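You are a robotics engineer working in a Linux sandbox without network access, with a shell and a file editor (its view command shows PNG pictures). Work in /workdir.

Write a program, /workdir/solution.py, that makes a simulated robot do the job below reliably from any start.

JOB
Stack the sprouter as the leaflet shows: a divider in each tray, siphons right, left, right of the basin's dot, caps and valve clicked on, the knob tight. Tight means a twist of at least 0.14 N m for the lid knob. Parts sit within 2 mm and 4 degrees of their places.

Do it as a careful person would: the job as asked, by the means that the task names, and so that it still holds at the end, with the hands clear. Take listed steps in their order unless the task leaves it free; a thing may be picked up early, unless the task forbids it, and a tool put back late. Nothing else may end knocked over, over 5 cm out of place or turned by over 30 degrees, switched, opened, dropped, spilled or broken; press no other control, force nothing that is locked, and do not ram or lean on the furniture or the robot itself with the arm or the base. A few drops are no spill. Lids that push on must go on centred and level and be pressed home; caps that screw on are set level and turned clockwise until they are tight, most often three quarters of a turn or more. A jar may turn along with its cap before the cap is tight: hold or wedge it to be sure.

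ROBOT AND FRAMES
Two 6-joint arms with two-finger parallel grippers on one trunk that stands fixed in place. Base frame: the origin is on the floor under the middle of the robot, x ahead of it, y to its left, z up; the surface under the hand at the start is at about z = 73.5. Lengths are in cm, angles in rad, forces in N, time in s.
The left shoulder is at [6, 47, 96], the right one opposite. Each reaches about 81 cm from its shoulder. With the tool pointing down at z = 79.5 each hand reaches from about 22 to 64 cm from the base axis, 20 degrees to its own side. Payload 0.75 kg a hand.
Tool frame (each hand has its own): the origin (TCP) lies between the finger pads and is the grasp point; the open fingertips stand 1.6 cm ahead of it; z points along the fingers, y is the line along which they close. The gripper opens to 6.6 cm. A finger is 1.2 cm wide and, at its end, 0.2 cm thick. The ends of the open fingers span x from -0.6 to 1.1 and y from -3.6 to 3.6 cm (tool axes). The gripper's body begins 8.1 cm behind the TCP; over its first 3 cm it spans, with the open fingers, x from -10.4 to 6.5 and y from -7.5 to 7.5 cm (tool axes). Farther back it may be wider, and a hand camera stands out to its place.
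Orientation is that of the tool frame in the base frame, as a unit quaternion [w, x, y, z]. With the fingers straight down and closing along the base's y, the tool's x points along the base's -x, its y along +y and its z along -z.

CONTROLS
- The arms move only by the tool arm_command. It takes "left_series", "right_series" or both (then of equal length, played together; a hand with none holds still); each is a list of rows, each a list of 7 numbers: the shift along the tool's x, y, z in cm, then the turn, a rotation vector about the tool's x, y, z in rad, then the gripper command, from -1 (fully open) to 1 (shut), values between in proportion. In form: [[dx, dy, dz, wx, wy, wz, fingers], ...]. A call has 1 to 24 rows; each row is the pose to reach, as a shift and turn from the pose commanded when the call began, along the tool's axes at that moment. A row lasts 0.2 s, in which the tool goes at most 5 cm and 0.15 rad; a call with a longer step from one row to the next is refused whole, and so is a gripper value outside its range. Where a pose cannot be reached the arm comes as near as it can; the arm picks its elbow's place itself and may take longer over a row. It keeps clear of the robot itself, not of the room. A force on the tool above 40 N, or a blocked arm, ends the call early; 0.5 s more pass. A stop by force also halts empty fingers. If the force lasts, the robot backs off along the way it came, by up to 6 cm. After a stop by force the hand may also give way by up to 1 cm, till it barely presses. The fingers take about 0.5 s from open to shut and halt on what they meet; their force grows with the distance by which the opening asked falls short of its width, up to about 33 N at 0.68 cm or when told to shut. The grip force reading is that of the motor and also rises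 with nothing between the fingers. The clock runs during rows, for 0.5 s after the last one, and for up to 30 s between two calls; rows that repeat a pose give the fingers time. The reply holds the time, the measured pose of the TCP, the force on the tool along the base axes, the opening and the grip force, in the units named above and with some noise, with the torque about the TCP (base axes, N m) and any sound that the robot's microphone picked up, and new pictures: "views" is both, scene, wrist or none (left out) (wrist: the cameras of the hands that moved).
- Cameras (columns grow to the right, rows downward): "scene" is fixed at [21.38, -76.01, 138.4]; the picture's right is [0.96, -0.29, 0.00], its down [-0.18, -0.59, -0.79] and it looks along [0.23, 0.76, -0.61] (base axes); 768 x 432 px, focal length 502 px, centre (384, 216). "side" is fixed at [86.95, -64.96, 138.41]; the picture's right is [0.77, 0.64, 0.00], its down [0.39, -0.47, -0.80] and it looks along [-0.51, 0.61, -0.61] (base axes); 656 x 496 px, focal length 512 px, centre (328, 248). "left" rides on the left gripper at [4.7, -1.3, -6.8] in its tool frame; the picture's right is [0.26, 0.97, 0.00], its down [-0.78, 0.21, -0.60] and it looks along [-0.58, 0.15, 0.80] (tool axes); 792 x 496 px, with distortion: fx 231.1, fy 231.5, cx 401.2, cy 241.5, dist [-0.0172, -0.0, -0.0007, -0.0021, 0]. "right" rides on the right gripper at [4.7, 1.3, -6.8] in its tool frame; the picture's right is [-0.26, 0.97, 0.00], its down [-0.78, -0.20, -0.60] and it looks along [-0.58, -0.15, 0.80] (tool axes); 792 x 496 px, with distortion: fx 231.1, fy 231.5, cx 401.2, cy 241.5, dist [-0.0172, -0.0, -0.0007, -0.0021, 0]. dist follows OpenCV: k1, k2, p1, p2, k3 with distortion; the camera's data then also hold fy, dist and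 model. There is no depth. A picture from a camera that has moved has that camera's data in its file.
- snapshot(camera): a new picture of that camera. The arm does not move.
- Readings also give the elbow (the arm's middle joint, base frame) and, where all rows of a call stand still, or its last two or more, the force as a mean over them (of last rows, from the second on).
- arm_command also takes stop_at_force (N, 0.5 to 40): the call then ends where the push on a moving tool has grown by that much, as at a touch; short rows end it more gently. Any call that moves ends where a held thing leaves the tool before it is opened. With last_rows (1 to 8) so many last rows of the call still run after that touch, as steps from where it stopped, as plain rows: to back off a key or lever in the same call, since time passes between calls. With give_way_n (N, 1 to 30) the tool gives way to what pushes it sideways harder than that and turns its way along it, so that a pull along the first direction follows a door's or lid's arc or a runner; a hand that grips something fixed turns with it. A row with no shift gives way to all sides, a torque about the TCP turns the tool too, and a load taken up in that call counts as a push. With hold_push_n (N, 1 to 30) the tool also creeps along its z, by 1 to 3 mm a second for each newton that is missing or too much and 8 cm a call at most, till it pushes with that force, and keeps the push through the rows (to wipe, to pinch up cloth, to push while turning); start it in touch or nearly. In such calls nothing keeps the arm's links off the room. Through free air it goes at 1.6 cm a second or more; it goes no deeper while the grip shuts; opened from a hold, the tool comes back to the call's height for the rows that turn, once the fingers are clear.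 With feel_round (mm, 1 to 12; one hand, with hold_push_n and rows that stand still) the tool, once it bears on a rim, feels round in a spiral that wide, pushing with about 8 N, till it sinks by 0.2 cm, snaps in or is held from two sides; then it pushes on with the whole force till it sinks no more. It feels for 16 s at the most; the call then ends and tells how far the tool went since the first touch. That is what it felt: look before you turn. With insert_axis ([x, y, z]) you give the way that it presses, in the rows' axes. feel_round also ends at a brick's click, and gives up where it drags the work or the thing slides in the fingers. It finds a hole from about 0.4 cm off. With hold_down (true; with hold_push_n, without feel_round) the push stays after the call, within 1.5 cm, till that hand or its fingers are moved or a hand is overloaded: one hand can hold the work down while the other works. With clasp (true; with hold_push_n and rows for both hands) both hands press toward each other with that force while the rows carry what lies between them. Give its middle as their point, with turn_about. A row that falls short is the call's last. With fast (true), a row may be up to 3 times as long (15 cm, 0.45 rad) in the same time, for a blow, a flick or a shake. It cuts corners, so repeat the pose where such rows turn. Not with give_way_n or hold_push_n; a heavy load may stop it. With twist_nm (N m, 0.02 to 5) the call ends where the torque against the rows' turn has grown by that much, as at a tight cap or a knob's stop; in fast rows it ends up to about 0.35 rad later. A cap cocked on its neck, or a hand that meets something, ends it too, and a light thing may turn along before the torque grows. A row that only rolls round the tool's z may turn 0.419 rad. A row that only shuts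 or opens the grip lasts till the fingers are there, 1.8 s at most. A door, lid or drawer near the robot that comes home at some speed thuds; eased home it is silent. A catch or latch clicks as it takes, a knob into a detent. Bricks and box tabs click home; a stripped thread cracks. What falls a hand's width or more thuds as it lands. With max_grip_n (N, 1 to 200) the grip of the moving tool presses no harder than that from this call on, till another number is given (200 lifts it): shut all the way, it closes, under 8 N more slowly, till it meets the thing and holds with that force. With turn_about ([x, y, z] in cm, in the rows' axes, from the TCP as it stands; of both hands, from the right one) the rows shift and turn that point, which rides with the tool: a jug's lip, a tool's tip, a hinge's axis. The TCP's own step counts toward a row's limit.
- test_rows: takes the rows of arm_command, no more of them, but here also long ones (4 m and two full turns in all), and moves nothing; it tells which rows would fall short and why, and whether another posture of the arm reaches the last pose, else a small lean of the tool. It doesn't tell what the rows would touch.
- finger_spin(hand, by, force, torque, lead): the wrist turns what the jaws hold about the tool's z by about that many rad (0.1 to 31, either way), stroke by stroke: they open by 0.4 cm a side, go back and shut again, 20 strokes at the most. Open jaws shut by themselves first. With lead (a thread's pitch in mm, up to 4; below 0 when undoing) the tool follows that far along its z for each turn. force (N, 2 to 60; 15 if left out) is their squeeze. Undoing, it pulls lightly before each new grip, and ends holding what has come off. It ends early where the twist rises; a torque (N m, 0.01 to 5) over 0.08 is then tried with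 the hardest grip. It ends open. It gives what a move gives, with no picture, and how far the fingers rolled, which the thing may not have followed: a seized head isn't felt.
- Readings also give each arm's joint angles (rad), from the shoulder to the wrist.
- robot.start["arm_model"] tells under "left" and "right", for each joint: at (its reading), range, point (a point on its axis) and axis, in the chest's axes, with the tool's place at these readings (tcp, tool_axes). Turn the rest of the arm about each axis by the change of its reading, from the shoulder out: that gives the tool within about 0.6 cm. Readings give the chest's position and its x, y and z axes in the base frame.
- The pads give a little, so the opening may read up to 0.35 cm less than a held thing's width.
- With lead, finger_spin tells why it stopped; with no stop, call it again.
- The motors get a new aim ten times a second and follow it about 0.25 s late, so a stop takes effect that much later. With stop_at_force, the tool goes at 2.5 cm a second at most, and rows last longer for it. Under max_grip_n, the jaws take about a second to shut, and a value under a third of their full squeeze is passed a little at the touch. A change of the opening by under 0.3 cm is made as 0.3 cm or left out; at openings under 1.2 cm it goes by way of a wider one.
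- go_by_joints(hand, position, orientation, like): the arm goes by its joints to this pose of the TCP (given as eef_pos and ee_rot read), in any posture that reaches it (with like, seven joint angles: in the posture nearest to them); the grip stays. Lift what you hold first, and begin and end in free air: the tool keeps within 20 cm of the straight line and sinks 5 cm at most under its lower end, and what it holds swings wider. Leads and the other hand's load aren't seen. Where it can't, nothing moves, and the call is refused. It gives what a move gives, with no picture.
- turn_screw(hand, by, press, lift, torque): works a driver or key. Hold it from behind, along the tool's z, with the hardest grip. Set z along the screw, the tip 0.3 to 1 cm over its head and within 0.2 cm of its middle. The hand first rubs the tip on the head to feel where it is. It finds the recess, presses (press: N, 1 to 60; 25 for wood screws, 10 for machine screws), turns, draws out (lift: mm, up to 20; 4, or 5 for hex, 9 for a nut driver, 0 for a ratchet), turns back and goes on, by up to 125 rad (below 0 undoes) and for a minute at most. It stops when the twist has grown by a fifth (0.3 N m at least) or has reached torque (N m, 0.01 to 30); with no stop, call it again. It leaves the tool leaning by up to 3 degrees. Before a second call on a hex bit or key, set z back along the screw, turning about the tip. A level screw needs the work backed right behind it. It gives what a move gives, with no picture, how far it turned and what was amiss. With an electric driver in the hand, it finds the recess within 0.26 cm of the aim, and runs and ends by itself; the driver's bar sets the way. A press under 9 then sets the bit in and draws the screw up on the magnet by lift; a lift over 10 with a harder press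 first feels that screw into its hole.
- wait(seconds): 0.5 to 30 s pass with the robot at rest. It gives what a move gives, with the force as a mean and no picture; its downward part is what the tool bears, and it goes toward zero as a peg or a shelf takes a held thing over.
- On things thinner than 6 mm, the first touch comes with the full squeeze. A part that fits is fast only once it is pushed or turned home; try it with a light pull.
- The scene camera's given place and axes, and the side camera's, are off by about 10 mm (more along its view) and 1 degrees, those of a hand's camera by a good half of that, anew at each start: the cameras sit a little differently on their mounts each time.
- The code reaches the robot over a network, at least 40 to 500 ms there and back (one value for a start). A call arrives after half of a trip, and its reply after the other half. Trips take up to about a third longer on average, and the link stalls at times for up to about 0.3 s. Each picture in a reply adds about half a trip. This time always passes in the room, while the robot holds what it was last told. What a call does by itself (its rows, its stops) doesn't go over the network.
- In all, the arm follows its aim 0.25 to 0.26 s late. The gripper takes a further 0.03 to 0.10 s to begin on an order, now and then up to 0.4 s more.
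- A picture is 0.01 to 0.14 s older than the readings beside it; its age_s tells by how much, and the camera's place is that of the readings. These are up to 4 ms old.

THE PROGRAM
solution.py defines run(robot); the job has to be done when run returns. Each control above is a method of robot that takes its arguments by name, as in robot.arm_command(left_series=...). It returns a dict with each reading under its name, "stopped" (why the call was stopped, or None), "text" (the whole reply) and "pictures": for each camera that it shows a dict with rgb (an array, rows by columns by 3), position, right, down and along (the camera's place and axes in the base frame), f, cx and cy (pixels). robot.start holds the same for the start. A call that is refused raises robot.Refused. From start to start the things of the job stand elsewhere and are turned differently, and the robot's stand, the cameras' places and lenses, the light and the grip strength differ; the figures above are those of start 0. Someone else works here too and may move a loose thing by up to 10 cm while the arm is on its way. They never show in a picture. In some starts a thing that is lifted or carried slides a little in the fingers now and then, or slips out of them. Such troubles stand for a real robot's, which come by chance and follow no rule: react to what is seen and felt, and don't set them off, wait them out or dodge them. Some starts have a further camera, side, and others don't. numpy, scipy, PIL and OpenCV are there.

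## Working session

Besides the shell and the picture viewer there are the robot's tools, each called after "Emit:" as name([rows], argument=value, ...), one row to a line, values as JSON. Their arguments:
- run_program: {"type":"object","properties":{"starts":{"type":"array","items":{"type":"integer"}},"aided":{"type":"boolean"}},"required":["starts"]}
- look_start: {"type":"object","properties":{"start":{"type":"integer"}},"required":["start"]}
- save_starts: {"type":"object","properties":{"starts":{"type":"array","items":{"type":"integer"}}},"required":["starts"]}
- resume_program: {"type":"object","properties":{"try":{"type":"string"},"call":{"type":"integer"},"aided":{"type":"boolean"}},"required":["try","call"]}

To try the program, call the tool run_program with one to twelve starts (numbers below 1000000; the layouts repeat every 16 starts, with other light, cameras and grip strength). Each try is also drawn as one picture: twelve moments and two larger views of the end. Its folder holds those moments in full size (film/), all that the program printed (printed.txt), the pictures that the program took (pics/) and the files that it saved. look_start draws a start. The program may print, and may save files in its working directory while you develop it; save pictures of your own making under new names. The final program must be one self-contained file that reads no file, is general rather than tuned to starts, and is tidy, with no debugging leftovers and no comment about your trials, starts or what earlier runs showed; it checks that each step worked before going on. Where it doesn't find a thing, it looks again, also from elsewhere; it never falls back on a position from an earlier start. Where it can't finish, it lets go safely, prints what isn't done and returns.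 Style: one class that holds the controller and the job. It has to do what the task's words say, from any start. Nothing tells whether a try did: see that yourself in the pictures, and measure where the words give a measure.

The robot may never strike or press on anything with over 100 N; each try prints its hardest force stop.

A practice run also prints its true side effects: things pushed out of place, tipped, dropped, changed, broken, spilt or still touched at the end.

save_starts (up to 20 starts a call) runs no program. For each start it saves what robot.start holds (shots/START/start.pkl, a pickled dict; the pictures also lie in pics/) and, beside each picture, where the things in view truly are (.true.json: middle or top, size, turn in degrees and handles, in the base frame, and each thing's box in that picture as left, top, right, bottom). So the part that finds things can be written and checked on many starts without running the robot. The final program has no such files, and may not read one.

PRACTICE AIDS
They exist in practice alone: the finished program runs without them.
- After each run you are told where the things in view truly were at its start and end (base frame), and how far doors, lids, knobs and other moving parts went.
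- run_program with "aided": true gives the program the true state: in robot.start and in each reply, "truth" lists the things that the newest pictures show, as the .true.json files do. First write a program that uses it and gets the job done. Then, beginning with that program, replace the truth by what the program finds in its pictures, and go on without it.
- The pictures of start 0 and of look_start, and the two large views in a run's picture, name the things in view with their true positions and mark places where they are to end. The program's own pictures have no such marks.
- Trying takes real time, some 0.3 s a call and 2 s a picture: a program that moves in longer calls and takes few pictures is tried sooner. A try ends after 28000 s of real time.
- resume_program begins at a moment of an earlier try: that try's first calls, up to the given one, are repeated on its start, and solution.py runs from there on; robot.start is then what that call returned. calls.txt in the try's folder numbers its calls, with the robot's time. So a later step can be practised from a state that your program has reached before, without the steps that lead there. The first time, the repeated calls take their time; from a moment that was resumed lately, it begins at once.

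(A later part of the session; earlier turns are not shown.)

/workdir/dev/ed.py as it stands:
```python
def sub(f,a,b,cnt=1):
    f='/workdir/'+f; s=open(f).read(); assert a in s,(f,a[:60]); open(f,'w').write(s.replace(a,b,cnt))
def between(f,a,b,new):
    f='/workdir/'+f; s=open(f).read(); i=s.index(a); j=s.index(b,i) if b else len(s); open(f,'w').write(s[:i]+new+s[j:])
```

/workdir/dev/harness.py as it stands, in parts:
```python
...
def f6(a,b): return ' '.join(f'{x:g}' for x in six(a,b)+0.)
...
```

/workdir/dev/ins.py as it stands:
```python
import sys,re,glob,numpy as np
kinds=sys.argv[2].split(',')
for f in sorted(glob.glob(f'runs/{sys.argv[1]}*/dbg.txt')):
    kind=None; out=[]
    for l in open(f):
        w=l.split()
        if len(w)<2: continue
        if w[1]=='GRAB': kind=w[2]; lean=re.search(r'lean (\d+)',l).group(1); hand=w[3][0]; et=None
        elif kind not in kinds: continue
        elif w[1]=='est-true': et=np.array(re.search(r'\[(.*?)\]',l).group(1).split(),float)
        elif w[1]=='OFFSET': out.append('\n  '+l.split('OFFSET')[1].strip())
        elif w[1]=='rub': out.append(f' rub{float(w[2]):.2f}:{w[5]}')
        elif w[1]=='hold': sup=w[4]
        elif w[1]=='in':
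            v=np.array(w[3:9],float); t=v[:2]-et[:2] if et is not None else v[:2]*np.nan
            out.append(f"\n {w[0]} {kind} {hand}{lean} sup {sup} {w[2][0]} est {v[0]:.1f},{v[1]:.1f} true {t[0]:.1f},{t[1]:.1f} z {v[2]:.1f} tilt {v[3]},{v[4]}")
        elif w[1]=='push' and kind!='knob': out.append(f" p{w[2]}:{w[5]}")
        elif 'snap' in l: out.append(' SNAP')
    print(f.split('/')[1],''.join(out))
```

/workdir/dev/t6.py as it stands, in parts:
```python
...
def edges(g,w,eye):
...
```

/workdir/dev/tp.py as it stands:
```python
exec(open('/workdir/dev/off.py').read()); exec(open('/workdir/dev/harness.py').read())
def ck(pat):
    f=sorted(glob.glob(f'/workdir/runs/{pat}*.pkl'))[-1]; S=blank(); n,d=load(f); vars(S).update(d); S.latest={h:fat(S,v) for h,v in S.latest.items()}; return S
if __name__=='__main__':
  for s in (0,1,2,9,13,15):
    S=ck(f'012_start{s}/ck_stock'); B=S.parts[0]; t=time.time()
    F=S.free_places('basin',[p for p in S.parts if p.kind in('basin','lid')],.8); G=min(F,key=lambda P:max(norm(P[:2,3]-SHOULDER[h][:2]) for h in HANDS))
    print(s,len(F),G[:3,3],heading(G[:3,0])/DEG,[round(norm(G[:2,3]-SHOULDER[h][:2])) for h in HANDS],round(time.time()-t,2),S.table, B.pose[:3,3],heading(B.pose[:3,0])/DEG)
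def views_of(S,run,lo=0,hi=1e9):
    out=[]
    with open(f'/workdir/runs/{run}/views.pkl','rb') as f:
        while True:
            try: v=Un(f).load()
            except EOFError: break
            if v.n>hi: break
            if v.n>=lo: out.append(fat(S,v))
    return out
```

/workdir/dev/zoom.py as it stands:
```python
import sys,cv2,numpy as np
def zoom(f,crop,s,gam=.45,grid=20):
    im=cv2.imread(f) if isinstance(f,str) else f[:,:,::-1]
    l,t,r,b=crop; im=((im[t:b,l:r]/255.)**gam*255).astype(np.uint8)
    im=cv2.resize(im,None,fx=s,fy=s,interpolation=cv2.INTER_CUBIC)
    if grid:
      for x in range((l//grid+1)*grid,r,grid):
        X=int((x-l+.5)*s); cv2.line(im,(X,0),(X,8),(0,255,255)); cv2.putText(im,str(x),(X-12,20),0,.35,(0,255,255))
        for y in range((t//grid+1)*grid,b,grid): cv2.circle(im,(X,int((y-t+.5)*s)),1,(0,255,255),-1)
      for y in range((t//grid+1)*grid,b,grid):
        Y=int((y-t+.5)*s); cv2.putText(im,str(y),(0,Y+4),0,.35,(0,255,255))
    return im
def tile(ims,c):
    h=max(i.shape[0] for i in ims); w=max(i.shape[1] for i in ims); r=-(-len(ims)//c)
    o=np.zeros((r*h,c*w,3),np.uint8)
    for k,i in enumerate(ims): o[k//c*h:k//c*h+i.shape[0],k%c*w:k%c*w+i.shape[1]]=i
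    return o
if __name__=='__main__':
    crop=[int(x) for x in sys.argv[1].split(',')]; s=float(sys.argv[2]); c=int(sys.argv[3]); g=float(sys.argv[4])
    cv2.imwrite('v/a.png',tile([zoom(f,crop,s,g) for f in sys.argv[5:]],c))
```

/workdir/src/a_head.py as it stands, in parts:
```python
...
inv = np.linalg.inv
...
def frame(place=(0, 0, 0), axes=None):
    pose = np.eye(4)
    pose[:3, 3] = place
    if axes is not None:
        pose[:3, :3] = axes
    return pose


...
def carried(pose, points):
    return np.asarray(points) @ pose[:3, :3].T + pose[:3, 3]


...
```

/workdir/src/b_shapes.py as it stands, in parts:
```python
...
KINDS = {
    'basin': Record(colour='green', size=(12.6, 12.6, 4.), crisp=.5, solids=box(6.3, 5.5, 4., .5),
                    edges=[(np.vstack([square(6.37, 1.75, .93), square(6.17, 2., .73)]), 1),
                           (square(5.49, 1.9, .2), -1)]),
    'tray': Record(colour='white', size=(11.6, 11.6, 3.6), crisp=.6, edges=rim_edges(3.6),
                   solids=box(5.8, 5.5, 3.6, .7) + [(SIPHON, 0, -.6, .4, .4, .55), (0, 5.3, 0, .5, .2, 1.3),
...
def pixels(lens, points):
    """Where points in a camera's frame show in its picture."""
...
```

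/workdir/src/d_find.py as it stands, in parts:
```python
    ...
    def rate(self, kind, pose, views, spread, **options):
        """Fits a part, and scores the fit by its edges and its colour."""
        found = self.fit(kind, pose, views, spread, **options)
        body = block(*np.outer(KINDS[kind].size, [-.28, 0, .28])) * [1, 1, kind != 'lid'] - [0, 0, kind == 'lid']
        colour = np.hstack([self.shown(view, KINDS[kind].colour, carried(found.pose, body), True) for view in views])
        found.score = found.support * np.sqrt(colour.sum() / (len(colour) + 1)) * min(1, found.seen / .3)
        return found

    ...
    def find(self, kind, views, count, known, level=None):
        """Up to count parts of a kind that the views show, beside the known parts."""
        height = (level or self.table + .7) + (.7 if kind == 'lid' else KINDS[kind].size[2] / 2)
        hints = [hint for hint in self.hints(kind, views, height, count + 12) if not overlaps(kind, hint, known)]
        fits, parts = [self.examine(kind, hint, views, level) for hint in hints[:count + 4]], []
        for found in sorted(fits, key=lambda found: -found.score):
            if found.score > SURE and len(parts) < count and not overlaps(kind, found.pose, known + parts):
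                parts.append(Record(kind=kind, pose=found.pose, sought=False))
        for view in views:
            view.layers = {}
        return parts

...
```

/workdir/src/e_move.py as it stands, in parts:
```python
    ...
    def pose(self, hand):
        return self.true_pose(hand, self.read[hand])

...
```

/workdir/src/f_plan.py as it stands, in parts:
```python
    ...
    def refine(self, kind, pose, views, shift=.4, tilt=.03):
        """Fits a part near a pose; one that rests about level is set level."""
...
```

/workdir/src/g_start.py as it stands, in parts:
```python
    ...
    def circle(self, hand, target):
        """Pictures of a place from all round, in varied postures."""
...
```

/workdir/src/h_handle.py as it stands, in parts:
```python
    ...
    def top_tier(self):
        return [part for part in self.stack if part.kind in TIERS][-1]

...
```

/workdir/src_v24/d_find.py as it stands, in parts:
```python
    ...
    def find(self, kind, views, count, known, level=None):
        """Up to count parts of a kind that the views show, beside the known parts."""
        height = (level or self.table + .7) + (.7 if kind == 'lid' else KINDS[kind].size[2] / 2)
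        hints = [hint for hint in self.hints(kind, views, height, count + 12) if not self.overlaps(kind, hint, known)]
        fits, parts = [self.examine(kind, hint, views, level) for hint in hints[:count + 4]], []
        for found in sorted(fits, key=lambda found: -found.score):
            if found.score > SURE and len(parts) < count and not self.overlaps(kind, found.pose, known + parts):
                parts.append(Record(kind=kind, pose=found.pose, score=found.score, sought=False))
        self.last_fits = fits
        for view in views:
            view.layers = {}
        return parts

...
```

Emit:
run_program(starts=[59,75,40,33,45,34,35,46,47,48,41,42], aided=true)

```text
start 59: the program ran to its end; ended at 1471 s after 589 calls; force stops 0; side effects: none; picture: runs/026_start59/film.png
truly, at the start (base frame, cm): sprouter basin middle [45.1, 12.7, 75.5], turned -108.0 degrees; seed tray middle [38.8, 34.9, 76.3], turned -98.0 degrees; tray divider middle [50.8, -17.5, 75.6], turned -95.0 degrees; seed tray middle [41.9, 52.6, 76.3], turned 69.0 degrees; tray divider middle [50.5, -21.0, 75.6], turned -95.0 degrees; seed tray middle [53.7, 32.9, 76.3], turned -98.0 degrees; tray divider middle [50.2, -24.5, 75.6], turned -95.0 degrees; water tank middle [60.2, 52.6, 76.8], turned -7.0 degrees; sprouter lid middle [55.2, -6.8, 76.1], turned -100.0 degrees; siphon cap middle [41.1, -3.0, 75.5], turned -95.0 degrees; siphon cap middle [40.6, -8.0, 75.5], turned -95.0 degrees; siphon cap middle [40.2, -13.0, 75.5], turned -95.0 degrees; drip valve middle [35.7, -0.6, 75.5], turned -18.0 degrees; lid knob middle [30.7, -13.0, 75.9], turned 127.0 degrees; sprouter parts board middle [44.7, -13.4, 74.4], turned -95.0 degrees; sprouter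 parts board middle [47.3, 41.1, 74.0], turned -98.0 degrees
truly, at the end (base frame, cm): sprouter basin middle [34.1, 11.0, 75.5], turned -75.0 degrees; seed tray middle [34.1, 11.1, 78.8], turned -75.0 degrees; tray divider middle [34.1, 11.1, 78.7], turned -75.0 degrees; seed tray middle [34.1, 11.1, 85.0], turned -76.0 degrees; tray divider middle [34.1, 11.1, 81.8], turned -75.0 degrees; seed tray middle [34.1, 11.1, 81.9], turned 105.0 degrees; tray divider middle [34.1, 11.1, 84.9], turned -76.0 degrees; water tank middle [34.1, 11.1, 88.6], turned -76.0 degrees; sprouter lid middle [34.1, 11.1, 92.0], turned -77.0 degrees; siphon cap middle [34.8, 8.4, 78.6], turned -80.0 degrees; siphon cap middle [33.4, 13.8, 81.7], turned -170.0 degrees; siphon cap middle [34.8, 8.4, 84.8], turned 68.0 degrees; drip valve middle [34.1, 11.1, 88.3], turned -58.0 degrees; lid knob middle [34.1, 11.1, 94.1], turned 140.0 degrees; sprouter parts board middle [47.3, 41.1, 74.0], turned -98.0 degrees; napkin middle [63.1, -44.4, 75.7], its own corners [[73.9, -44.6, 74.1], [64.1, -40.8, 73.5], [52.1, -41.8, 73.6], [61.0, -50.2, 73.6]], 16% lying open

start 75: the program ran to its end; ended at 1369 s after 578 calls; force stops 0; side effects: none; picture: runs/026_start75/film.png
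truly, at the start (base frame, cm): sprouter basin middle [45.1, 12.7, 75.5], turned -108.0 degrees; seed tray middle [38.8, 34.9, 76.3], turned -98.0 degrees; tray divider middle [50.8, -17.5, 75.6], turned -95.0 degrees; seed tray middle [41.9, 52.6, 76.3], turned 69.0 degrees; tray divider middle [50.5, -21.0, 75.6], turned -95.0 degrees; seed tray middle [53.7, 32.9, 76.3], turned -98.0 degrees; tray divider middle [50.2, -24.5, 75.6], turned -95.0 degrees; water tank middle [60.2, 52.6, 76.8], turned -7.0 degrees; sprouter lid middle [55.2, -6.8, 76.1], turned -100.0 degrees; siphon cap middle [41.1, -3.0, 75.5], turned -95.0 degrees; siphon cap middle [40.6, -8.0, 75.5], turned -95.0 degrees; siphon cap middle [40.2, -13.0, 75.5], turned -95.0 degrees; drip valve middle [35.7, -0.6, 75.5], turned -18.0 degrees; lid knob middle [30.7, -13.0, 75.9], turned 127.0 degrees; sprouter parts board middle [44.7, -13.4, 74.4], turned -95.0 degrees; sprouter parts board middle [47.3, 41.1, 74.0], turned -98.0 degrees
truly, at the end (base frame, cm): sprouter basin middle [34.2, 11.1, 75.5], turned -75.0 degrees; seed tray middle [34.2, 11.1, 78.8], turned -75.0 degrees; tray divider middle [34.2, 11.1, 78.7], turned -75.0 degrees; seed tray middle [34.3, 11.1, 85.0], turned -75.0 degrees; tray divider middle [34.2, 11.1, 81.8], turned -75.0 degrees; seed tray middle [34.2, 11.1, 81.9], turned 105.0 degrees; tray divider middle [34.3, 11.1, 84.9], turned -75.0 degrees; water tank middle [34.3, 11.1, 88.6], turned -76.0 degrees; sprouter lid middle [34.3, 11.1, 92.0], turned -76.0 degrees; siphon cap middle [34.9, 8.4, 78.6], turned -79.0 degrees; siphon cap middle [33.5, 13.8, 81.7], turned -141.0 degrees; siphon cap middle [35.0, 8.4, 84.8], turned -79.0 degrees; drip valve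 middle [34.3, 11.1, 88.3], turned 95.0 degrees; lid knob middle [34.3, 11.1, 94.1], turned 144.0 degrees; sprouter parts board middle [47.3, 41.1, 74.0], turned -98.0 degrees; napkin middle [63.1, -44.4, 75.7], its own corners [[73.9, -44.6, 74.1], [64.1, -40.8, 73.5], [52.1, -41.8, 73.6], [61.0, -50.2, 73.6]], 16% lying open

start 40: the program ran to its end; ended at 715 s after 278 calls; force stops 0; side effects: none; picture: runs/026_start40/film.png
truly, at the start (base frame, cm): sprouter basin middle [52.5, 8.9, 75.5], turned -92.0 degrees; seed tray middle [45.1, 31.4, 76.3], turned -77.0 degrees; tray divider middle [55.4, -22.4, 75.6], turned -86.0 degrees; seed tray middle [41.8, 45.6, 76.3], turned -77.0 degrees; tray divider middle [55.6, -25.8, 75.6], turned -86.0 degrees; seed tray middle [59.7, 34.9, 76.3], turned -77.0 degrees; tray divider middle [55.8, -29.3, 75.6], turned -86.0 degrees; water tank middle [58.4, 54.6, 76.8], turned 153.0 degrees; sprouter lid middle [59.4, -7.0, 76.1], turned 110.0 degrees; siphon cap middle [43.8, -6.8, 75.3], turned 5.0 degrees; siphon cap middle [43.8, -14.6, 75.5], turned -86.0 degrees; siphon cap middle [44.1, -19.6, 75.5], turned -86.0 degrees; drip valve middle [33.4, -15.8, 75.5], turned -151.0 degrees; lid knob middle [38.6, -19.4, 75.9], turned -112.0 degrees; sprouter parts board middle [48.6, -19.3, 74.4], turned -86.0 degrees; sprouter parts board middle [50.8, 40.3, 74.0], turned -77.0 degrees
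truly, at the end (base frame, cm): sprouter basin middle [35.8, 1.8, 75.5], turned -89.0 degrees; seed tray middle [35.9, 1.9, 78.8], turned -89.0 degrees; tray divider middle [35.9, 1.9, 78.7], turned -89.0 degrees; seed tray middle [41.8, 45.6, 76.3], turned -77.0 degrees; tray divider middle [35.9, 1.9, 81.8], turned -89.0 degrees; seed tray middle [35.9, 1.9, 81.9], turned 91.0 degrees; tray divider middle [55.8, -29.3, 75.6], turned -86.0 degrees; water tank middle [58.4, 54.6, 76.8], turned 153.0 degrees; sprouter lid middle [59.4, -7.0, 76.1], turned 110.0 degrees; siphon cap middle [39.6, -24.7, 75.5], turned -32.0 degrees; siphon cap middle [35.9, -0.9, 78.6], turned 40.0 degrees; siphon cap middle [35.8, 4.7, 81.7], turned -54.0 degrees; drip valve middle [44.4, -36.8, 74.9], turned 101.0 degrees; lid knob middle [38.6, -19.4, 75.9], turned -112.0 degrees; sprouter parts board middle [50.8, 40.3, 74.0], turned -77.0 degrees; sprouter parts board middle [48.6, -19.3, 74.4], turned -86.0 degrees
Mishap: the tray is not where it was
failed

start 33: the program ran to its end; ended at 155 s after 48 calls; force stops 0; side effects: none; picture: runs/026_start33/film.png
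truly, at the start (base frame, cm): sprouter basin middle [49.0, 14.9, 75.5], turned -78.0 degrees; seed tray middle [40.3, 35.4, 76.3], turned -86.0 degrees; tray divider middle [50.6, -20.5, 75.6], turned -92.0 degrees; seed tray middle [38.4, 51.4, 76.3], turned 87.0 degrees; tray divider middle [50.5, -24.0, 75.6], turned -92.0 degrees; seed tray middle [55.2, 36.5, 76.3], turned -86.0 degrees; tray divider middle [50.4, -27.5, 75.6], turned -92.0 degrees; water tank middle [56.2, 58.9, 76.6], turned 123.0 degrees; sprouter lid middle [49.7, -9.7, 76.1], turned -72.0 degrees; siphon cap middle [40.0, -6.7, 75.5], turned -92.0 degrees; siphon cap middle [39.8, -11.7, 75.5], turned -92.0 degrees; siphon cap middle [39.7, -16.7, 75.5], turned -92.0 degrees; drip valve middle [32.1, -11.7, 75.5], turned 146.0 degrees; lid knob middle [34.2, -17.0, 75.9], turned -3.0 degrees; sprouter parts board middle [44.2, -16.8, 74.4], turned -92.0 degrees; sprouter parts board middle [47.2, 43.2, 74.0], turned -86.0 degrees
truly, at the end (base frame, cm): sprouter basin middle [55.6, 14.0, 75.5], turned -79.0 degrees; seed tray middle [40.3, 35.4, 76.3], turned -86.0 degrees; tray divider middle [50.6, -20.5, 75.6], turned -92.0 degrees; seed tray middle [38.4, 51.4, 76.3], turned 87.0 degrees; tray divider middle [50.5, -24.0, 75.6], turned -92.0 degrees; seed tray middle [55.2, 36.5, 76.3], turned -86.0 degrees; tray divider middle [50.4, -27.5, 75.6], turned -92.0 degrees; water tank middle [56.2, 58.9, 76.6], turned 123.0 degrees; sprouter lid middle [49.7, -9.7, 76.1], turned -72.0 degrees; siphon cap middle [40.0, -6.7, 75.5], turned -92.0 degrees; siphon cap middle [39.8, -11.7, 75.5], turned -92.0 degrees; siphon cap middle [39.7, -16.7, 75.5], turned -92.0 degrees; drip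 valve middle [32.1, -11.7, 75.5], turned 146.0 degrees; lid knob middle [34.2, -17.0, 75.9], turned -3.0 degrees; sprouter parts board middle [44.2, -16.8, 74.4], turned -92.0 degrees; napkin middle [63.1, -44.3, 75.7], its own corners [[73.9, -44.6, 74.1], [64.1, -40.8, 73.5], [52.1, -41.8, 73.6], [61.1, -50.2, 73.6]], 16% lying open
Mishap: the basin is not where it was
failed

start 45: the program ran to its end; ended at 1137 s after 539 calls; force stops 0; side effects: none; picture: runs/026_start45/film.png
truly, at the start (base frame, cm): sprouter basin middle [49.2, 14.8, 75.5], turned -93.0 degrees; seed tray middle [38.1, 38.8, 76.3], turned -99.0 degrees; tray divider middle [52.1, -21.2, 75.6], turned -92.0 degrees; seed tray middle [40.4, 61.3, 76.1], turned -158.0 degrees; tray divider middle [52.0, -24.7, 75.6], turned -92.0 degrees; seed tray middle [52.9, 36.4, 76.3], turned -99.0 degrees; tray divider middle [51.9, -28.2, 75.6], turned -92.0 degrees; water tank middle [60.2, 56.1, 76.8], turned -14.0 degrees; sprouter lid middle [52.4, -1.8, 75.9], turned -13.0 degrees; siphon cap middle [41.5, -7.3, 75.5], turned -92.0 degrees; siphon cap middle [41.0, -13.9, 75.3], turned 179.0 degrees; siphon cap middle [41.2, -17.3, 75.5], turned -92.0 degrees; drip valve middle [37.0, -10.2, 75.5], turned 91.0 degrees; lid knob middle [35.6, -25.1, 75.9], turned -89.0 degrees; sprouter parts board middle [45.7, -17.5, 74.4], turned -92.0 degrees; sprouter parts board middle [46.6, 44.8, 74.0], turned -99.0 degrees
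truly, at the end (base frame, cm): sprouter basin middle [33.3, 4.6, 75.5], turned -89.0 degrees; seed tray middle [33.4, 4.6, 78.8], turned -89.0 degrees; tray divider middle [33.4, 4.6, 78.7], turned -89.0 degrees; seed tray middle [33.4, 4.6, 85.0], turned -90.0 degrees; tray divider middle [33.4, 4.6, 81.8], turned -89.0 degrees; seed tray middle [33.4, 4.6, 81.9], turned 91.0 degrees; tray divider middle [33.4, 4.6, 84.9], turned -90.0 degrees; water tank middle [33.4, 4.6, 88.6], turned -90.0 degrees; sprouter lid middle [33.4, 4.6, 92.0], turned -91.0 degrees; siphon cap middle [33.4, 1.8, 78.6], turned -91.0 degrees; siphon cap middle [33.4, 1.8, 84.8], turned 79.0 degrees; siphon cap middle [33.4, 7.4, 81.7], turned 153.0 degrees; drip valve middle [33.4, 4.6, 88.3], turned 40.0 degrees; lid knob middle [33.4, 4.6, 94.1], turned 150.0 degrees; sprouter parts board middle [46.6, 44.8, 74.0], turned -99.0 degrees; sprouter parts board middle [45.7, -17.5, 74.4], turned -92.0 degrees

start 34: the program ran to its end; ended at 611 s after 257 calls; force stops 0; side effects: none; picture: runs/026_start34/film.png
truly, at the start (base frame, cm): sprouter basin middle [51.8, -0.3, 75.5], turned -100.0 degrees; seed tray middle [42.7, 23.2, 76.3], turned -87.0 degrees; tray divider middle [56.0, -36.4, 75.6], turned -91.0 degrees; seed tray middle [38.4, 45.6, 76.1], turned 48.0 degrees; tray divider middle [56.0, -39.9, 75.6], turned -91.0 degrees; seed tray middle [57.6, 24.1, 76.3], turned -87.0 degrees; tray divider middle [55.9, -43.4, 75.6], turned -91.0 degrees; water tank middle [56.8, 38.6, 76.8], turned -87.0 degrees; sprouter lid middle [56.1, -16.1, 75.8], turned 179.0 degrees; siphon cap middle [45.2, -22.8, 75.5], turned -91.0 degrees; siphon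 cap middle [45.2, -27.8, 75.5], turned -91.0 degrees; siphon cap middle [45.1, -32.8, 75.5], turned -91.0 degrees; drip valve middle [31.1, -29.3, 74.5], turned -159.0 degrees; lid knob middle [35.3, -39.8, 75.9], turned 40.0 degrees; sprouter parts board middle [49.6, -32.8, 74.4], turned -91.0 degrees
truly, at the end (base frame, cm): sprouter basin middle [38.4, -3.8, 75.5], turned -92.0 degrees; seed tray middle [38.5, -3.8, 78.8], turned -92.0 degrees; tray divider middle [38.5, -3.7, 78.7], turned 88.0 degrees; seed tray middle [38.5, -3.7, 85.0], turned -93.0 degrees; tray divider middle [38.6, -3.7, 81.8], turned -92.0 degrees; seed tray middle [38.5, -3.7, 81.9], turned 88.0 degrees; tray divider middle [55.9, -43.4, 75.6], turned -91.0 degrees; water tank middle [56.8, 38.6, 76.8], turned -87.0 degrees; sprouter lid middle [56.1, -16.1, 75.8], turned 179.0 degrees; siphon cap middle [38.4, -6.6, 78.6], turned -3.0 degrees; siphon cap middle [38.7, -0.9, 81.7], turned 58.0 degrees; siphon cap middle [38.7, -37.6, 75.5], turned -107.0 degrees; drip valve middle [38.9, -29.0, 75.9], turned 93.0 degrees; lid knob middle [35.3, -39.8, 75.9], turned 40.0 degrees; sprouter parts board middle [49.6, -32.8, 74.4], turned -91.0 degrees; napkin middle [68.1, -59.4, 75.7], its own corners [[78.9, -59.6, 74.1], [69.1, -55.8, 73.5], [57.1, -56.8, 73.6], [66.0, -65.2, 73.6]], 16% lying open
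Mishap: the cap is not where it was
failed

start 35: the program ran to its end; ended at 775 s after 328 calls; force stops 0; side effects: none; picture: runs/026_start35/film.png
truly, at the start (base frame, cm): sprouter basin middle [48.7, -5.6, 75.5], turned -106.0 degrees; seed tray middle [41.6, 18.9, 76.3], turned -81.0 degrees; tray divider middle [53.4, -36.9, 75.6], turned -85.0 degrees; seed tray middle [38.9, 34.7, 76.3], turned 93.0 degrees; tray divider middle [53.7, -40.4, 75.6], turned -85.0 degrees; seed tray middle [56.4, 21.2, 76.3], turned -81.0 degrees; tray divider middle [54.0, -43.9, 75.6], turned -85.0 degrees; water tank middle [54.7, 43.5, 76.6], turned -113.0 degrees; sprouter lid middle [57.9, -28.3, 76.1], turned -83.0 degrees; siphon cap middle [41.2, -24.4, 75.5], turned -85.0 degrees; siphon cap middle [41.7, -29.4, 75.5], turned -85.0 degrees; siphon cap middle [39.5, -33.9, 75.3], turned -139.0 degrees; drip valve middle [31.2, -29.8, 75.5], turned -154.0 degrees; lid knob middle [35.9, -42.6, 75.9], turned -66.0 degrees; sprouter parts board middle [46.6, -34.0, 74.4], turned -85.0 degrees; sprouter parts board middle [47.9, 27.3, 74.0], turned -81.0 degrees
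truly, at the end (base frame, cm): sprouter basin middle [32.6, -2.1, 75.5], turned -93.0 degrees; seed tray middle [32.7, -2.0, 78.8], turned -93.0 degrees; tray divider middle [32.7, -2.0, 78.7], turned -93.0 degrees; seed tray middle [32.8, -1.9, 85.0], turned -93.0 degrees; tray divider middle [32.8, -1.9, 81.8], turned -93.0 degrees; seed tray middle [32.7, -2.0, 81.9], turned 87.0 degrees; tray divider middle [32.8, -1.9, 84.9], turned -92.0 degrees; water tank middle [54.2, 43.0, 76.7], turned -116.0 degrees; sprouter lid middle [57.9, -28.3, 76.1], turned -83.0 degrees; siphon cap middle [32.6, -4.8, 78.6], turned -26.0 degrees; siphon cap middle [32.9, 0.8, 81.7], turned -117.0 degrees; siphon cap middle [32.7, -4.7, 84.8], turned 135.0 degrees; drip valve middle [35.7, -25.3, 75.9], turned 101.0 degrees; lid knob middle [35.9, -42.6, 75.9], turned -66.0 degrees; sprouter parts board middle [47.9, 27.3, 74.0], turned -81.0 degrees; sprouter parts board middle [46.6, -34.0, 74.4], turned -85.0 degrees
Mishap: the arm was stopped
Mishap: the tank is not where it was
failed

start 46: the program ran to its end; ended at 1334 s after 577 calls; force stops 0; side effects: none; picture: runs/026_start46/film.png
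truly, at the start (base frame, cm): sprouter basin middle [47.8, 4.5, 75.5], turned -82.0 degrees; seed tray middle [38.8, 28.8, 76.3], turned -86.0 degrees; tray divider middle [51.7, -30.7, 75.6], turned -100.0 degrees; seed tray middle [33.5, 50.9, 76.1], turned -174.0 degrees; tray divider middle [51.1, -34.1, 75.6], turned -100.0 degrees; seed tray middle [53.7, 29.8, 76.3], turned -86.0 degrees; tray divider middle [50.6, -37.6, 75.6], turned -100.0 degrees; water tank middle [46.9, 51.7, 76.6], turned -178.0 degrees; sprouter lid middle [53.9, -17.5, 76.1], turned 81.0 degrees; siphon cap middle [43.1, -15.5, 75.5], turned -100.0 degrees; siphon cap middle [42.4, -23.4, 75.3], turned -62.0 degrees; siphon cap middle [41.0, -27.8, 75.3], turned -8.0 degrees; drip valve middle [38.0, -23.1, 75.5], turned 97.0 degrees; lid knob middle [35.4, -32.6, 75.9], turned 151.0 degrees; sprouter parts board middle [45.9, -26.1, 74.4], turned -100.0 degrees; sprouter parts board middle [45.8, 36.6, 74.0], turned -86.0 degrees
truly, at the end (base frame, cm): sprouter basin middle [32.6, -2.1, 75.5], turned -89.0 degrees; seed tray middle [32.6, -2.1, 78.8], turned -90.0 degrees; tray divider middle [32.6, -2.1, 78.7], turned -90.0 degrees; seed tray middle [32.6, -2.0, 85.0], turned -90.0 degrees; tray divider middle [32.6, -2.0, 81.8], turned 90.0 degrees; seed tray middle [32.6, -2.1, 81.9], turned 90.0 degrees; tray divider middle [32.7, -2.0, 84.9], turned -90.0 degrees; water tank middle [32.6, -2.0, 88.6], turned -1.0 degrees; sprouter lid middle [32.6, -2.0, 92.0], turned -91.0 degrees; siphon cap middle [32.6, -4.9, 78.6], turned -99.0 degrees; siphon cap middle [32.6, 0.7, 81.7], turned 117.0 degrees; siphon cap middle [32.6, -4.8, 84.8], turned -5.0 degrees; drip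 valve middle [32.6, -2.0, 88.3], turned 108.0 degrees; lid knob middle [32.6, -2.0, 94.1], turned 90.0 degrees; sprouter parts board middle [45.8, 36.6, 74.0], turned -86.0 degrees; sprouter parts board middle [45.9, -26.1, 74.4], turned -100.0 degrees

start 47: the program ran to its end; ended at 1335 s after 577 calls; force stops 0; side effects: none; picture: runs/026_start47/film.png
truly, at the start (base frame, cm): sprouter basin middle [48.5, 3.3, 75.5], turned -98.0 degrees; seed tray middle [37.6, 28.7, 76.3], turned -97.0 degrees; tray divider middle [51.8, -28.8, 75.6], turned -100.0 degrees; seed tray middle [42.8, 47.7, 76.3], turned -88.0 degrees; tray divider middle [51.2, -32.3, 75.6], turned -100.0 degrees; seed tray middle [52.5, 27.0, 76.3], turned -97.0 degrees; tray divider middle [50.6, -35.7, 75.6], turned -100.0 degrees; water tank middle [63.6, 42.3, 76.6], turned 145.0 degrees; sprouter lid middle [57.1, -19.9, 76.1], turned -81.0 degrees; siphon cap middle [43.9, -11.6, 75.3], turned 142.0 degrees; siphon cap middle [40.4, -20.0, 75.3], turned -22.0 degrees; siphon cap middle [41.6, -23.4, 75.5], turned -100.0 degrees; drip valve middle [30.3, -13.8, 74.9], turned 166.0 degrees; lid knob middle [30.0, -22.9, 74.9], turned 0.0 degrees; sprouter parts board middle [46.0, -24.2, 74.4], turned -100.0 degrees
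truly, at the end (base frame, cm): sprouter basin middle [31.4, -1.2, 75.5], turned -82.0 degrees; seed tray middle [31.4, -1.2, 78.8], turned -82.0 degrees; tray divider middle [31.5, -1.1, 78.7], turned 98.0 degrees; seed tray middle [31.4, -1.2, 85.0], turned -83.0 degrees; tray divider middle [31.5, -1.1, 81.8], turned 97.0 degrees; seed tray middle [31.4, -1.2, 81.9], turned 97.0 degrees; tray divider middle [31.4, -1.2, 84.9], turned 97.0 degrees; water tank middle [31.4, -1.2, 88.6], turned 97.0 degrees; sprouter lid middle [31.4, -1.2, 92.0], turned 6.0 degrees; siphon cap middle [31.8, -3.9, 84.8], turned 103.0 degrees; siphon cap middle [31.8, -3.9, 78.6], turned 93.0 degrees; siphon cap middle [31.1, 1.6, 81.7], turned -94.0 degrees; drip valve middle [31.4, -1.2, 88.3], turned -167.0 degrees; lid knob middle [31.4, -1.2, 94.1], turned 5.0 degrees; sprouter parts board middle [45.9, 35.1, 74.0], turned -97.0 degrees; sprouter parts board middle [46.0, -24.2, 74.4], turned -100.0 degrees

start 48: the program ran to its end; ended at 702 s after 293 calls; force stops 0; side effects: none; picture: runs/026_start48/film.png
truly, at the start (base frame, cm): sprouter basin middle [49.9, 3.4, 75.5], turned -93.0 degrees; seed tray middle [35.9, 29.8, 76.3], turned -94.0 degrees; tray divider middle [51.9, -33.8, 75.6], turned -94.0 degrees; seed tray middle [35.8, 51.3, 76.2], turned 57.0 degrees; tray divider middle [51.7, -37.3, 75.6], turned -94.0 degrees; seed tray middle [50.8, 28.7, 76.3], turned -94.0 degrees; tray divider middle [51.4, -40.8, 75.6], turned -94.0 degrees; water tank middle [52.0, 43.2, 76.8], turned -94.0 degrees; sprouter lid middle [34.9, 0.1, 75.1], turned 86.0 degrees; siphon cap middle [39.6, -21.3, 75.3], turned 9.0 degrees; siphon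 cap middle [41.6, -24.6, 75.5], turned -94.0 degrees; siphon cap middle [41.2, -29.5, 75.5], turned -94.0 degrees; drip valve middle [29.5, -20.7, 74.5], turned 15.0 degrees; lid knob middle [35.3, -27.6, 75.9], turned 51.0 degrees; sprouter parts board middle [45.7, -29.9, 74.4], turned -94.0 degrees
truly, at the end (base frame, cm): sprouter basin middle [33.1, -2.0, 75.5], turned -88.0 degrees; seed tray middle [33.1, -1.9, 78.8], turned -88.0 degrees; tray divider middle [33.1, -1.9, 78.7], turned 92.0 degrees; seed tray middle [35.8, 51.3, 76.2], turned 57.0 degrees; tray divider middle [33.1, -1.9, 81.8], turned 92.0 degrees; seed tray middle [33.1, -1.9, 81.9], turned 92.0 degrees; tray divider middle [51.4, -40.9, 75.6], turned -94.0 degrees; water tank middle [52.0, 43.2, 76.8], turned -94.0 degrees; sprouter lid middle [33.0, 16.8, 75.1], turned 90.0 degrees; siphon cap middle [33.2, -4.7, 78.6], turned 98.0 degrees; siphon cap middle [33.0, 0.9, 81.7], turned 59.0 degrees; siphon cap middle [41.2, -29.6, 75.5], turned -94.0 degrees; drip valve middle [40.2, -38.4, 75.9], turned 71.0 degrees; lid knob middle [35.3, -27.6, 75.9], turned 51.0 degrees; sprouter parts board middle [43.9, 36.5, 74.0], turned -94.0 degrees; sprouter parts board middle [45.7, -29.9, 74.4], turned -94.0 degrees
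Mishap: the divider is not where it was
failed

start 41: the program ran to its end; ended at 1468 s after 597 calls; force stops 0; side effects: none; picture: runs/026_start41/film.png
truly, at the start (base frame, cm): sprouter basin middle [48.7, 5.0, 75.5], turned -72.0 degrees; seed tray middle [36.6, 25.8, 76.3], turned -95.0 degrees; tray divider middle [53.5, -31.4, 75.6], turned -76.0 degrees; seed tray middle [34.7, 43.7, 76.3], turned 179.0 degrees; tray divider middle [54.3, -34.8, 75.6], turned -76.0 degrees; seed tray middle [51.5, 24.6, 76.3], turned -95.0 degrees; tray divider middle [55.1, -38.2, 75.6], turned -76.0 degrees; water tank middle [56.3, 47.2, 76.6], turned 22.0 degrees; sprouter lid middle [48.8, -13.0, 75.9], turned 41.0 degrees; siphon cap middle [37.7, -20.5, 75.3], turned 6.0 degrees; siphon cap middle [33.7, -23.5, 75.3], turned 35.0 degrees; siphon cap middle [40.8, -32.1, 75.3], turned 53.0 degrees; drip valve middle [26.5, -21.4, 74.5], turned -162.0 degrees; lid knob middle [32.4, -30.1, 75.9], turned 77.0 degrees; sprouter parts board middle [46.3, -29.5, 74.4], turned -76.0 degrees; sprouter parts board middle [44.7, 32.5, 74.0], turned -95.0 degrees
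truly, at the end (base frame, cm): sprouter basin middle [32.3, -1.8, 75.5], turned -89.0 degrees; seed tray middle [32.3, -1.8, 78.8], turned -89.0 degrees; tray divider middle [32.3, -1.8, 78.7], turned 91.0 degrees; seed tray middle [32.3, -1.8, 85.0], turned -90.0 degrees; tray divider middle [32.3, -1.8, 81.8], turned -89.0 degrees; seed tray middle [32.3, -1.8, 81.9], turned 91.0 degrees; tray divider middle [32.4, -1.7, 84.9], turned 90.0 degrees; water tank middle [32.3, -1.7, 88.6], turned -90.0 degrees; sprouter lid middle [32.3, -1.7, 92.0], turned -90.0 degrees; siphon cap middle [32.3, 1.0, 81.7], turned 50.0 degrees; siphon cap middle [32.3, -4.6, 78.6], turned 170.0 degrees; siphon cap middle [32.4, -4.6, 84.8], turned 87.0 degrees; drip valve middle [32.3, -1.7, 88.3], turned -162.0 degrees; lid knob middle [32.3, -1.7, 94.1], turned 106.0 degrees; sprouter parts board middle [44.7, 32.5, 74.0], turned -95.0 degrees; sprouter parts board middle [46.3, -29.5, 74.4], turned -76.0 degrees
Mishap: the divider is not where it was

start 42: the program ran to its end; ended at 270 s after 104 calls; force stops 0; side effects: none; picture: runs/026_start42/film.png
truly, at the start (base frame, cm): sprouter basin middle [48.5, -0.9, 75.5], turned -117.0 degrees; seed tray middle [39.3, 18.7, 76.3], turned -81.0 degrees; tray divider middle [50.0, -36.7, 75.6], turned -92.0 degrees; seed tray middle [39.1, 38.5, 76.3], turned -84.0 degrees; tray divider middle [49.9, -40.2, 75.6], turned -92.0 degrees; seed tray middle [54.1, 21.0, 76.3], turned -81.0 degrees; tray divider middle [49.8, -43.7, 75.6], turned -92.0 degrees; water tank middle [54.7, 37.3, 76.8], turned 124.0 degrees; sprouter lid middle [48.2, -26.6, 76.1], turned -174.0 degrees; siphon cap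 middle [38.4, -20.5, 75.3], turned 42.0 degrees; siphon cap middle [38.3, -28.3, 75.3], turned -96.0 degrees; siphon cap middle [39.1, -32.9, 75.5], turned -92.0 degrees; drip valve middle [34.4, -20.9, 75.5], turned -44.0 degrees; lid knob middle [29.6, -34.2, 75.9], turned 85.0 degrees; sprouter parts board middle [43.6, -33.1, 74.4], turned -92.0 degrees; sprouter parts board middle [45.5, 27.1, 74.0], turned -81.0 degrees
truly, at the end (base frame, cm): sprouter basin middle [32.8, -1.6, 75.5], turned -91.0 degrees; seed tray middle [39.3, 18.7, 76.3], turned -81.0 degrees; tray divider middle [50.0, -36.7, 75.6], turned -92.0 degrees; seed tray middle [39.1, 38.5, 76.3], turned -84.0 degrees; tray divider middle [49.9, -40.2, 75.6], turned -92.0 degrees; seed tray middle [54.1, 21.0, 76.3], turned -81.0 degrees; tray divider middle [49.8, -43.7, 75.6], turned -92.0 degrees; water tank middle [54.7, 37.3, 76.8], turned 124.0 degrees; sprouter lid middle [48.2, -26.6, 76.1], turned -174.0 degrees; siphon cap middle [32.7, -25.2, 75.5], turned -14.0 degrees; siphon cap middle [40.8, -42.0, 75.5], turned -62.0 degrees; siphon cap middle [39.1, -32.9, 75.5], turned -92.0 degrees; drip valve middle [32.7, -28.1, 75.5], turned -43.0 degrees; lid knob middle [29.6, -34.2, 75.9], turned 85.0 degrees; sprouter parts board middle [43.6, -33.1, 74.4], turned -92.0 degrees; sprouter parts board middle [45.5, 27.1, 74.0], turned -81.0 degrees
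Mishap: the valve is not where it was
failed
```

```bash
cd /workdir; for s in 40 33 34 35 48 42; do echo == $s; tail -7 runs/026_start$s/dbg.txt | cut -c1-160 | grep -v "\^\^"; done
```

```text
== 40
  File "solution.py", line 1268, in recognise
    best = max(fits, key=lambda found: found.score, default=None)
  File "solution.py", line 1268, in <lambda>
    best = max(fits, key=lambda found: found.score, default=None)
AttributeError: 'Record' object has no attribute 'score'

== 33
  File "solution.py", line 1268, in recognise
    best = max(fits, key=lambda found: found.score, default=None)
  File "solution.py", line 1268, in <lambda>
    best = max(fits, key=lambda found: found.score, default=None)
AttributeError: 'Record' object has no attribute 'score'

== 34
  File "solution.py", line 1268, in recognise
    best = max(fits, key=lambda found: found.score, default=None)
  File "solution.py", line 1268, in <lambda>
    best = max(fits, key=lambda found: found.score, default=None)
AttributeError: 'Record' object has no attribute 'score'

== 35
  File "solution.py", line 1268, in recognise
    best = max(fits, key=lambda found: found.score, default=None)
  File "solution.py", line 1268, in <lambda>
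    best = max(fits, key=lambda found: found.score, default=None)
AttributeError: 'Record' object has no attribute 'score'

== 48
  File "solution.py", line 1268, in recognise
    best = max(fits, key=lambda found: found.score, default=None)
  File "solution.py", line 1268, in <lambda>
    best = max(fits, key=lambda found: found.score, default=None)
AttributeError: 'Record' object has no attribute 'score'

== 42
  File "solution.py", line 1268, in recognise
    best = max(fits, key=lambda found: found.score, default=None)
  File "solution.py", line 1268, in <lambda>
    best = max(fits, key=lambda found: found.score, default=None)
AttributeError: 'Record' object has no attribute 'score'
```

```bash
cd /workdir; python3 - <<'E'
exec(open('dev/ed.py').read())
sub('src/d_find.py','pose=found.pose, sought=False','pose=found.pose, score=found.score, sought=False')
E
grep -B6 "MISHAP" runs/026_start35/dbg.txt | cut -c1-150 | head -12; grep -B4 -A4 "MISHAP" runs/026_start41/dbg.txt | cut -c1-190; for s in 40 34 48 42; do grep -B2 "MISHAP" runs/026_start$s/dbg.txt | cut -c1-150; done; grep "GRAB cap" runs/026_start59/dbg.txt;  python3 dev/ins.py 026 cap | cut -c1-110 | grep " F \|[lr]24"
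```

```text
313   SEAT divider -3 0.1 -0.4 0 0.1 -0.1 [ 0.   0.  -0.1] 1.0 0
317   fit tank/2 0.69 seen 2.0: -0.1 0.1 -0.8 -0.1 -0.1 0
317 GRAB tank left [55.5 43.6 76.6] lean 7 to [33.7 -1.8 88.7]
319   fit tank/1 0.71 seen 0.8: -0.1 0.1 -0.2 0 0.1 0
322   miss 0.4 0.5 -0.4 0.1 0.1 -0.2
324   > stopped in row 7 (left hand): the held thing left the tool
324 MISHAP Mishap('the arm was stopped')
324 MISHAP Mishap('the tank is not where it was')
328 MISHAP AttributeError("'Record' object has no attribute 'score'")
271   hover -0.3 2.2 35.6 1 -0.2 0.3
275   in True 0.4 0.8 -0.8 -1.2 0.1 0.1 F [-3.8, -5.9, 10.9]
280   fit divider/2 0.22 seen 2.0: 2.9 -2 -1 0 0 0.1
280   SEAT divider 0 0 0 0 0 0 [ 0.1  0.  -0.1] -180.0 0
280 MISHAP Mishap('the divider is not where it was')
285   fit divider/3 0.69 seen 3.0: 1.2 0 1.4 0 0 -0.1
285 SEARCH divider True [31.7 -2.2 82. ] [-0.  0.  1.] [([32.3, -1.8, 78.7], 0), ([32.4, -1.8, 81.8], 0), ([55.1, -38.2, 75.6], 0)]
287   fit divider/2 0.64 seen 2.0: -0.2 0.2 -1.5 0 0 0
287 GRAB divider right [31.7 -2.2 81.9] lean 12 to [31.6 -2.2 81.9]
271   SEAT divider -2.7 0.3 -0.9 0 0 0.1 [ 0.   0.  -0.1] -180.0 0
275   fit tray/2 0.29 seen 1.8: -2.2 -2.9 3 3.6 -0.1 1
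275 MISHAP Mishap('the tray is not where it was')
278   fit tray/3 0.76 seen 3.0: -0.1 -16.3 6.5 6.5 4.1 2.8
278 MISHAP AttributeError("'Record' object has no attribute 'score'")
247   SEAT tray -0.1 0.5 0.5 0 0 0 [0.  0.  3.1] -181.0 0
252   fit cap/2 0.00 seen 2.0: 0.1 3 -0.1 0.7
252 MISHAP Mishap('the cap is not where it was')
257   fit cap/3 0.00 seen 3.0: 30.6 -20.1 2.7 0.7
257 MISHAP AttributeError("'Record' object has no attribute 'score'")
289   fit divider/2 0.23 seen 2.0: 2.3 1.7 -2.2 0.1 0 1
289   SEAT divider 0 0 0 0 0 0 [ 0.   0.  -0.1] 0.0 0
289 MISHAP Mishap('the divider is not where it was')
293   fit divider/3 0.63 seen 3.0: 0.5 0.4 -0.1 0 0 0.1
293 MISHAP AttributeError("'Record' object has no attribute 'score'")
92   hold w 1.48 0.67 seen 1.0: 0.4 0 -0.3 0 0.6 0
101   fit valve/2 0.07 seen 1.5: -3.1 10.5 2.2 4.2
101 MISHAP Mishap('the valve is not where it was')
104   fit valve/3 0.10 seen 4.0: -9.1 22.5 -0.7 27.2
104 MISHAP AttributeError("'Record' object has no attribute 'score'")
124 GRAB cap left [41.1 -3.1 75.5] lean 12 to [34.9  8.2 79. ]
196 GRAB cap right [40.6 -8.2 75.6] lean 0 to [35.2 -2.8 75.6]
214 GRAB cap left [35.2 -2.8 75.5] lean 0 to [33.5 13.7 82. ]
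288 GRAB cap right [ 40.1 -13.1  75.6] lean 24 to [46.4  4.4 74.6]
306 GRAB cap left [46.7  4.3 74.5] lean 0 to [35.   8.2 85.1]
```

```bash
cd /workdir; export OMP_NUM_THREADS=1 OPENBLAS_NUM_THREADS=1; sed -n '20,40p' dev/off.py; cat dev/sv.py; cat > dev/t58.py <<'E'
__name__='x'
exec(open('/workdir/dev/tp.py').read())
ims=[]
for r,c,n in (('024_start28','cap6',225),('026_start41','cap6',280),('026_start48','cap6',289)):
    S=ck(f'{r}/ck_{c}_'); V=views_of(S,r,n-1,n); base=S.top_tier(); G=base.pose@frame((0,0,-.1))
    for k in range(3):
        f=S.refine('divider',G,V); print(r,round(f.support,2),f6(f.pose,G))
    f=S.rate('divider',G,V,[.15,.15,.15,.001,.001,.03],search=False); print('  no search',round(f.support,2),f6(f.pose,G))
    for v in V:
        f=S.rate('divider',G,[v],[.15,.15,.15,.001,.001,.03],search=False); print('   single',round(f.support,2),f6(f.pose,G))
        p=pixels(v.lens,carried(inv(v.camera),[G[:3,3]]))[0].astype(int); im=v.rgb.copy()
        for q in pixels(v.lens,carried(inv(v.camera)@G,KINDS['divider'].edges[0][0])): cv2.circle(im,tuple(int(a) for a in q),1,(255,0,0),-1)
        im=np.pad(im,((130,130),(130,130),(0,0)))[p[1]:p[1]+260,p[0]:p[0]+260]; ims.append(cv2.resize(im,(460,460)))
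cv2.imwrite('v/a.png',np.vstack([np.hstack(ims[0::2]),np.hstack(ims[1::2])])[...,::-1])
E
python3 dev/t58.py
```

```text
    im=((v.rgb/255.)**gam*255).astype(np.uint8)
    if mask: im[(cv2.morphologyEx(v.clear,cv2.MORPH_GRADIENT,np.ones((2,2)))>0)]=(0,160,255)
    im=cv2.resize(im,None,fx=s,fy=s,interpolation=cv2.INTER_CUBIC)
    for kind,pose in items:
        for pts,sg in (KINDS[kind].edges if isinstance(kind,str) else [(kind,None)]):
            P=carried(inv(v.camera)@pose,pts)
            for u in pixels(v.lens,outline(P,60)[0] if sg is not None else P):
                cv2.circle(im,(int(((u[0]+.5)*s-.5)*16),int(((u[1]+.5)*s-.5)*16)),14,(255,0,255) if sg is None or sg>=0 else (255,255,0),-1,cv2.LINE_AA,4)
    if crop is not None:
        c=[int(x*s) for x in crop]; im=im[max(0,c[1]):c[3],max(0,c[0]):c[2]]
    return im[:,:,::-1]
NAME={'sprouter basin':'basin','seed tray':'tray','water tank':'tank','sprouter lid':'lid','tray divider':'divider','siphon cap':'cap','drip valve':'valve','lid knob':'knob'}
def shape_fit(S,kind,make,x0,items,spread,names=None,step=.04):
    """items: list of [pose, views]; maximise the summed merit over shape parameters"""
    from scipy.optimize import minimize
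    def f(x,keep=False):
        KINDS[kind].edges=make(*x); t=0
        for it in items:
            r=it[2].fit(kind,it[0],it[1],spread,search=False); t+=r.support
            if keep: it[0]=r.pose
        return -t/len(items)
exec(open('/workdir/dev/off.py').read())
exec(open("/workdir/dev/harness.py").read())
def views_of(d,want=None):
    S=blank(); log,S.mount,S.errors,S.gains=load(d+"/log.pkl"); out=[]
    f=open(d+"/views.pkl",'rb'); L=[]
    while f.peek(1):
        o=Un(f).load(); L+=o if isinstance(o,list) else [o]
    for v in L:
        if want and v.n not in want: continue
        v.rgb=cv2.imdecode(v.rgb,1); S.place_view(v); out.append(v)
    return S,out,log
if __name__=='__main__':
    S,V,log=views_of(sys.argv[1],[int(x) for x in sys.argv[2].split(',')] if len(sys.argv)>2 and sys.argv[2] else None); sel=[int(x) for x in sys.argv[2].split(',')] if len(sys.argv)>2 and sys.argv[2] else [v.n for v in V]; ims=[]; px=int(sys.argv[3]) if len(sys.argv)>3 else 135
    for v in V:
        if v.n in sel:
            it=getattr(v,'items',[])
            if it:
                u=pixels(v.lens,carried(inv(v.camera)@it[0][1],corners(it[0][0]))); u=np.clip(u,0,[792,496]); c=(u.min(0)+u.max(0))/2; r=min(max((u.max(0)-u.min(0)).max()*.6,40),246); c=np.clip(c,r,[792-r,496-r])
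                im=overlay(v,it,np.r_[c-r,c+r],px/r,True,.8).copy()
            else: im=overlay(v,[],(200,0,600,400),px/200,False,.8).copy()
            cv2.putText(im,str(v.n),(3,14),0,.5,(0,0,255),2); ims.append(im)
    cv2.imwrite('/workdir/v/a.png',tile(ims,max(1,min(len(ims),700//px))))
024_start28 0.48 0.3 0.7 0.6 0 0 -0.6
024_start28 0.2 1.7 -1.1 -2.2 0 0 1
024_start28 0.15 1.6 -1.4 -1.9 0 0 0.7
  no search 0.49 -0.2 0.7 0.3 0 0 -0.6
   single 0.53 0.3 0.3 -1.1 0 0 -0.8
   single 0.55 -0.2 0.5 -1.9 0 0 -0.4
026_start41 0.21 3.5 -2.4 -0.5 0 -0.1 0.4
026_start41 0.21 3.6 -2.4 -0.5 0 -0.1 0.4
026_start41 0.59 2.8 0.1 0.9 -0.4 1.2 -0.2
  no search 0.56 -0.1 0 1 0 0 0
   single 0.59 0.6 -0.3 -0.4 0 0 -0.1
   single 0.68 -0.1 -0.2 -1.6 0 0 0.1
026_start48 0.23 2.5 1.8 -2.3 0 0 1
026_start48 0.22 2.3 1.8 -1.9 0 0 0.9
026_start48 0.22 2.4 1.9 -2.2 0 0 0.9
  no search 0.45 -1.1 0.6 -1.4 0 0 -0.1
   single 0.39 -0.2 0.8 -1.2 0 0 -0.4
   single 0.58 -1.2 0.5 -1.8 0 0 0
```

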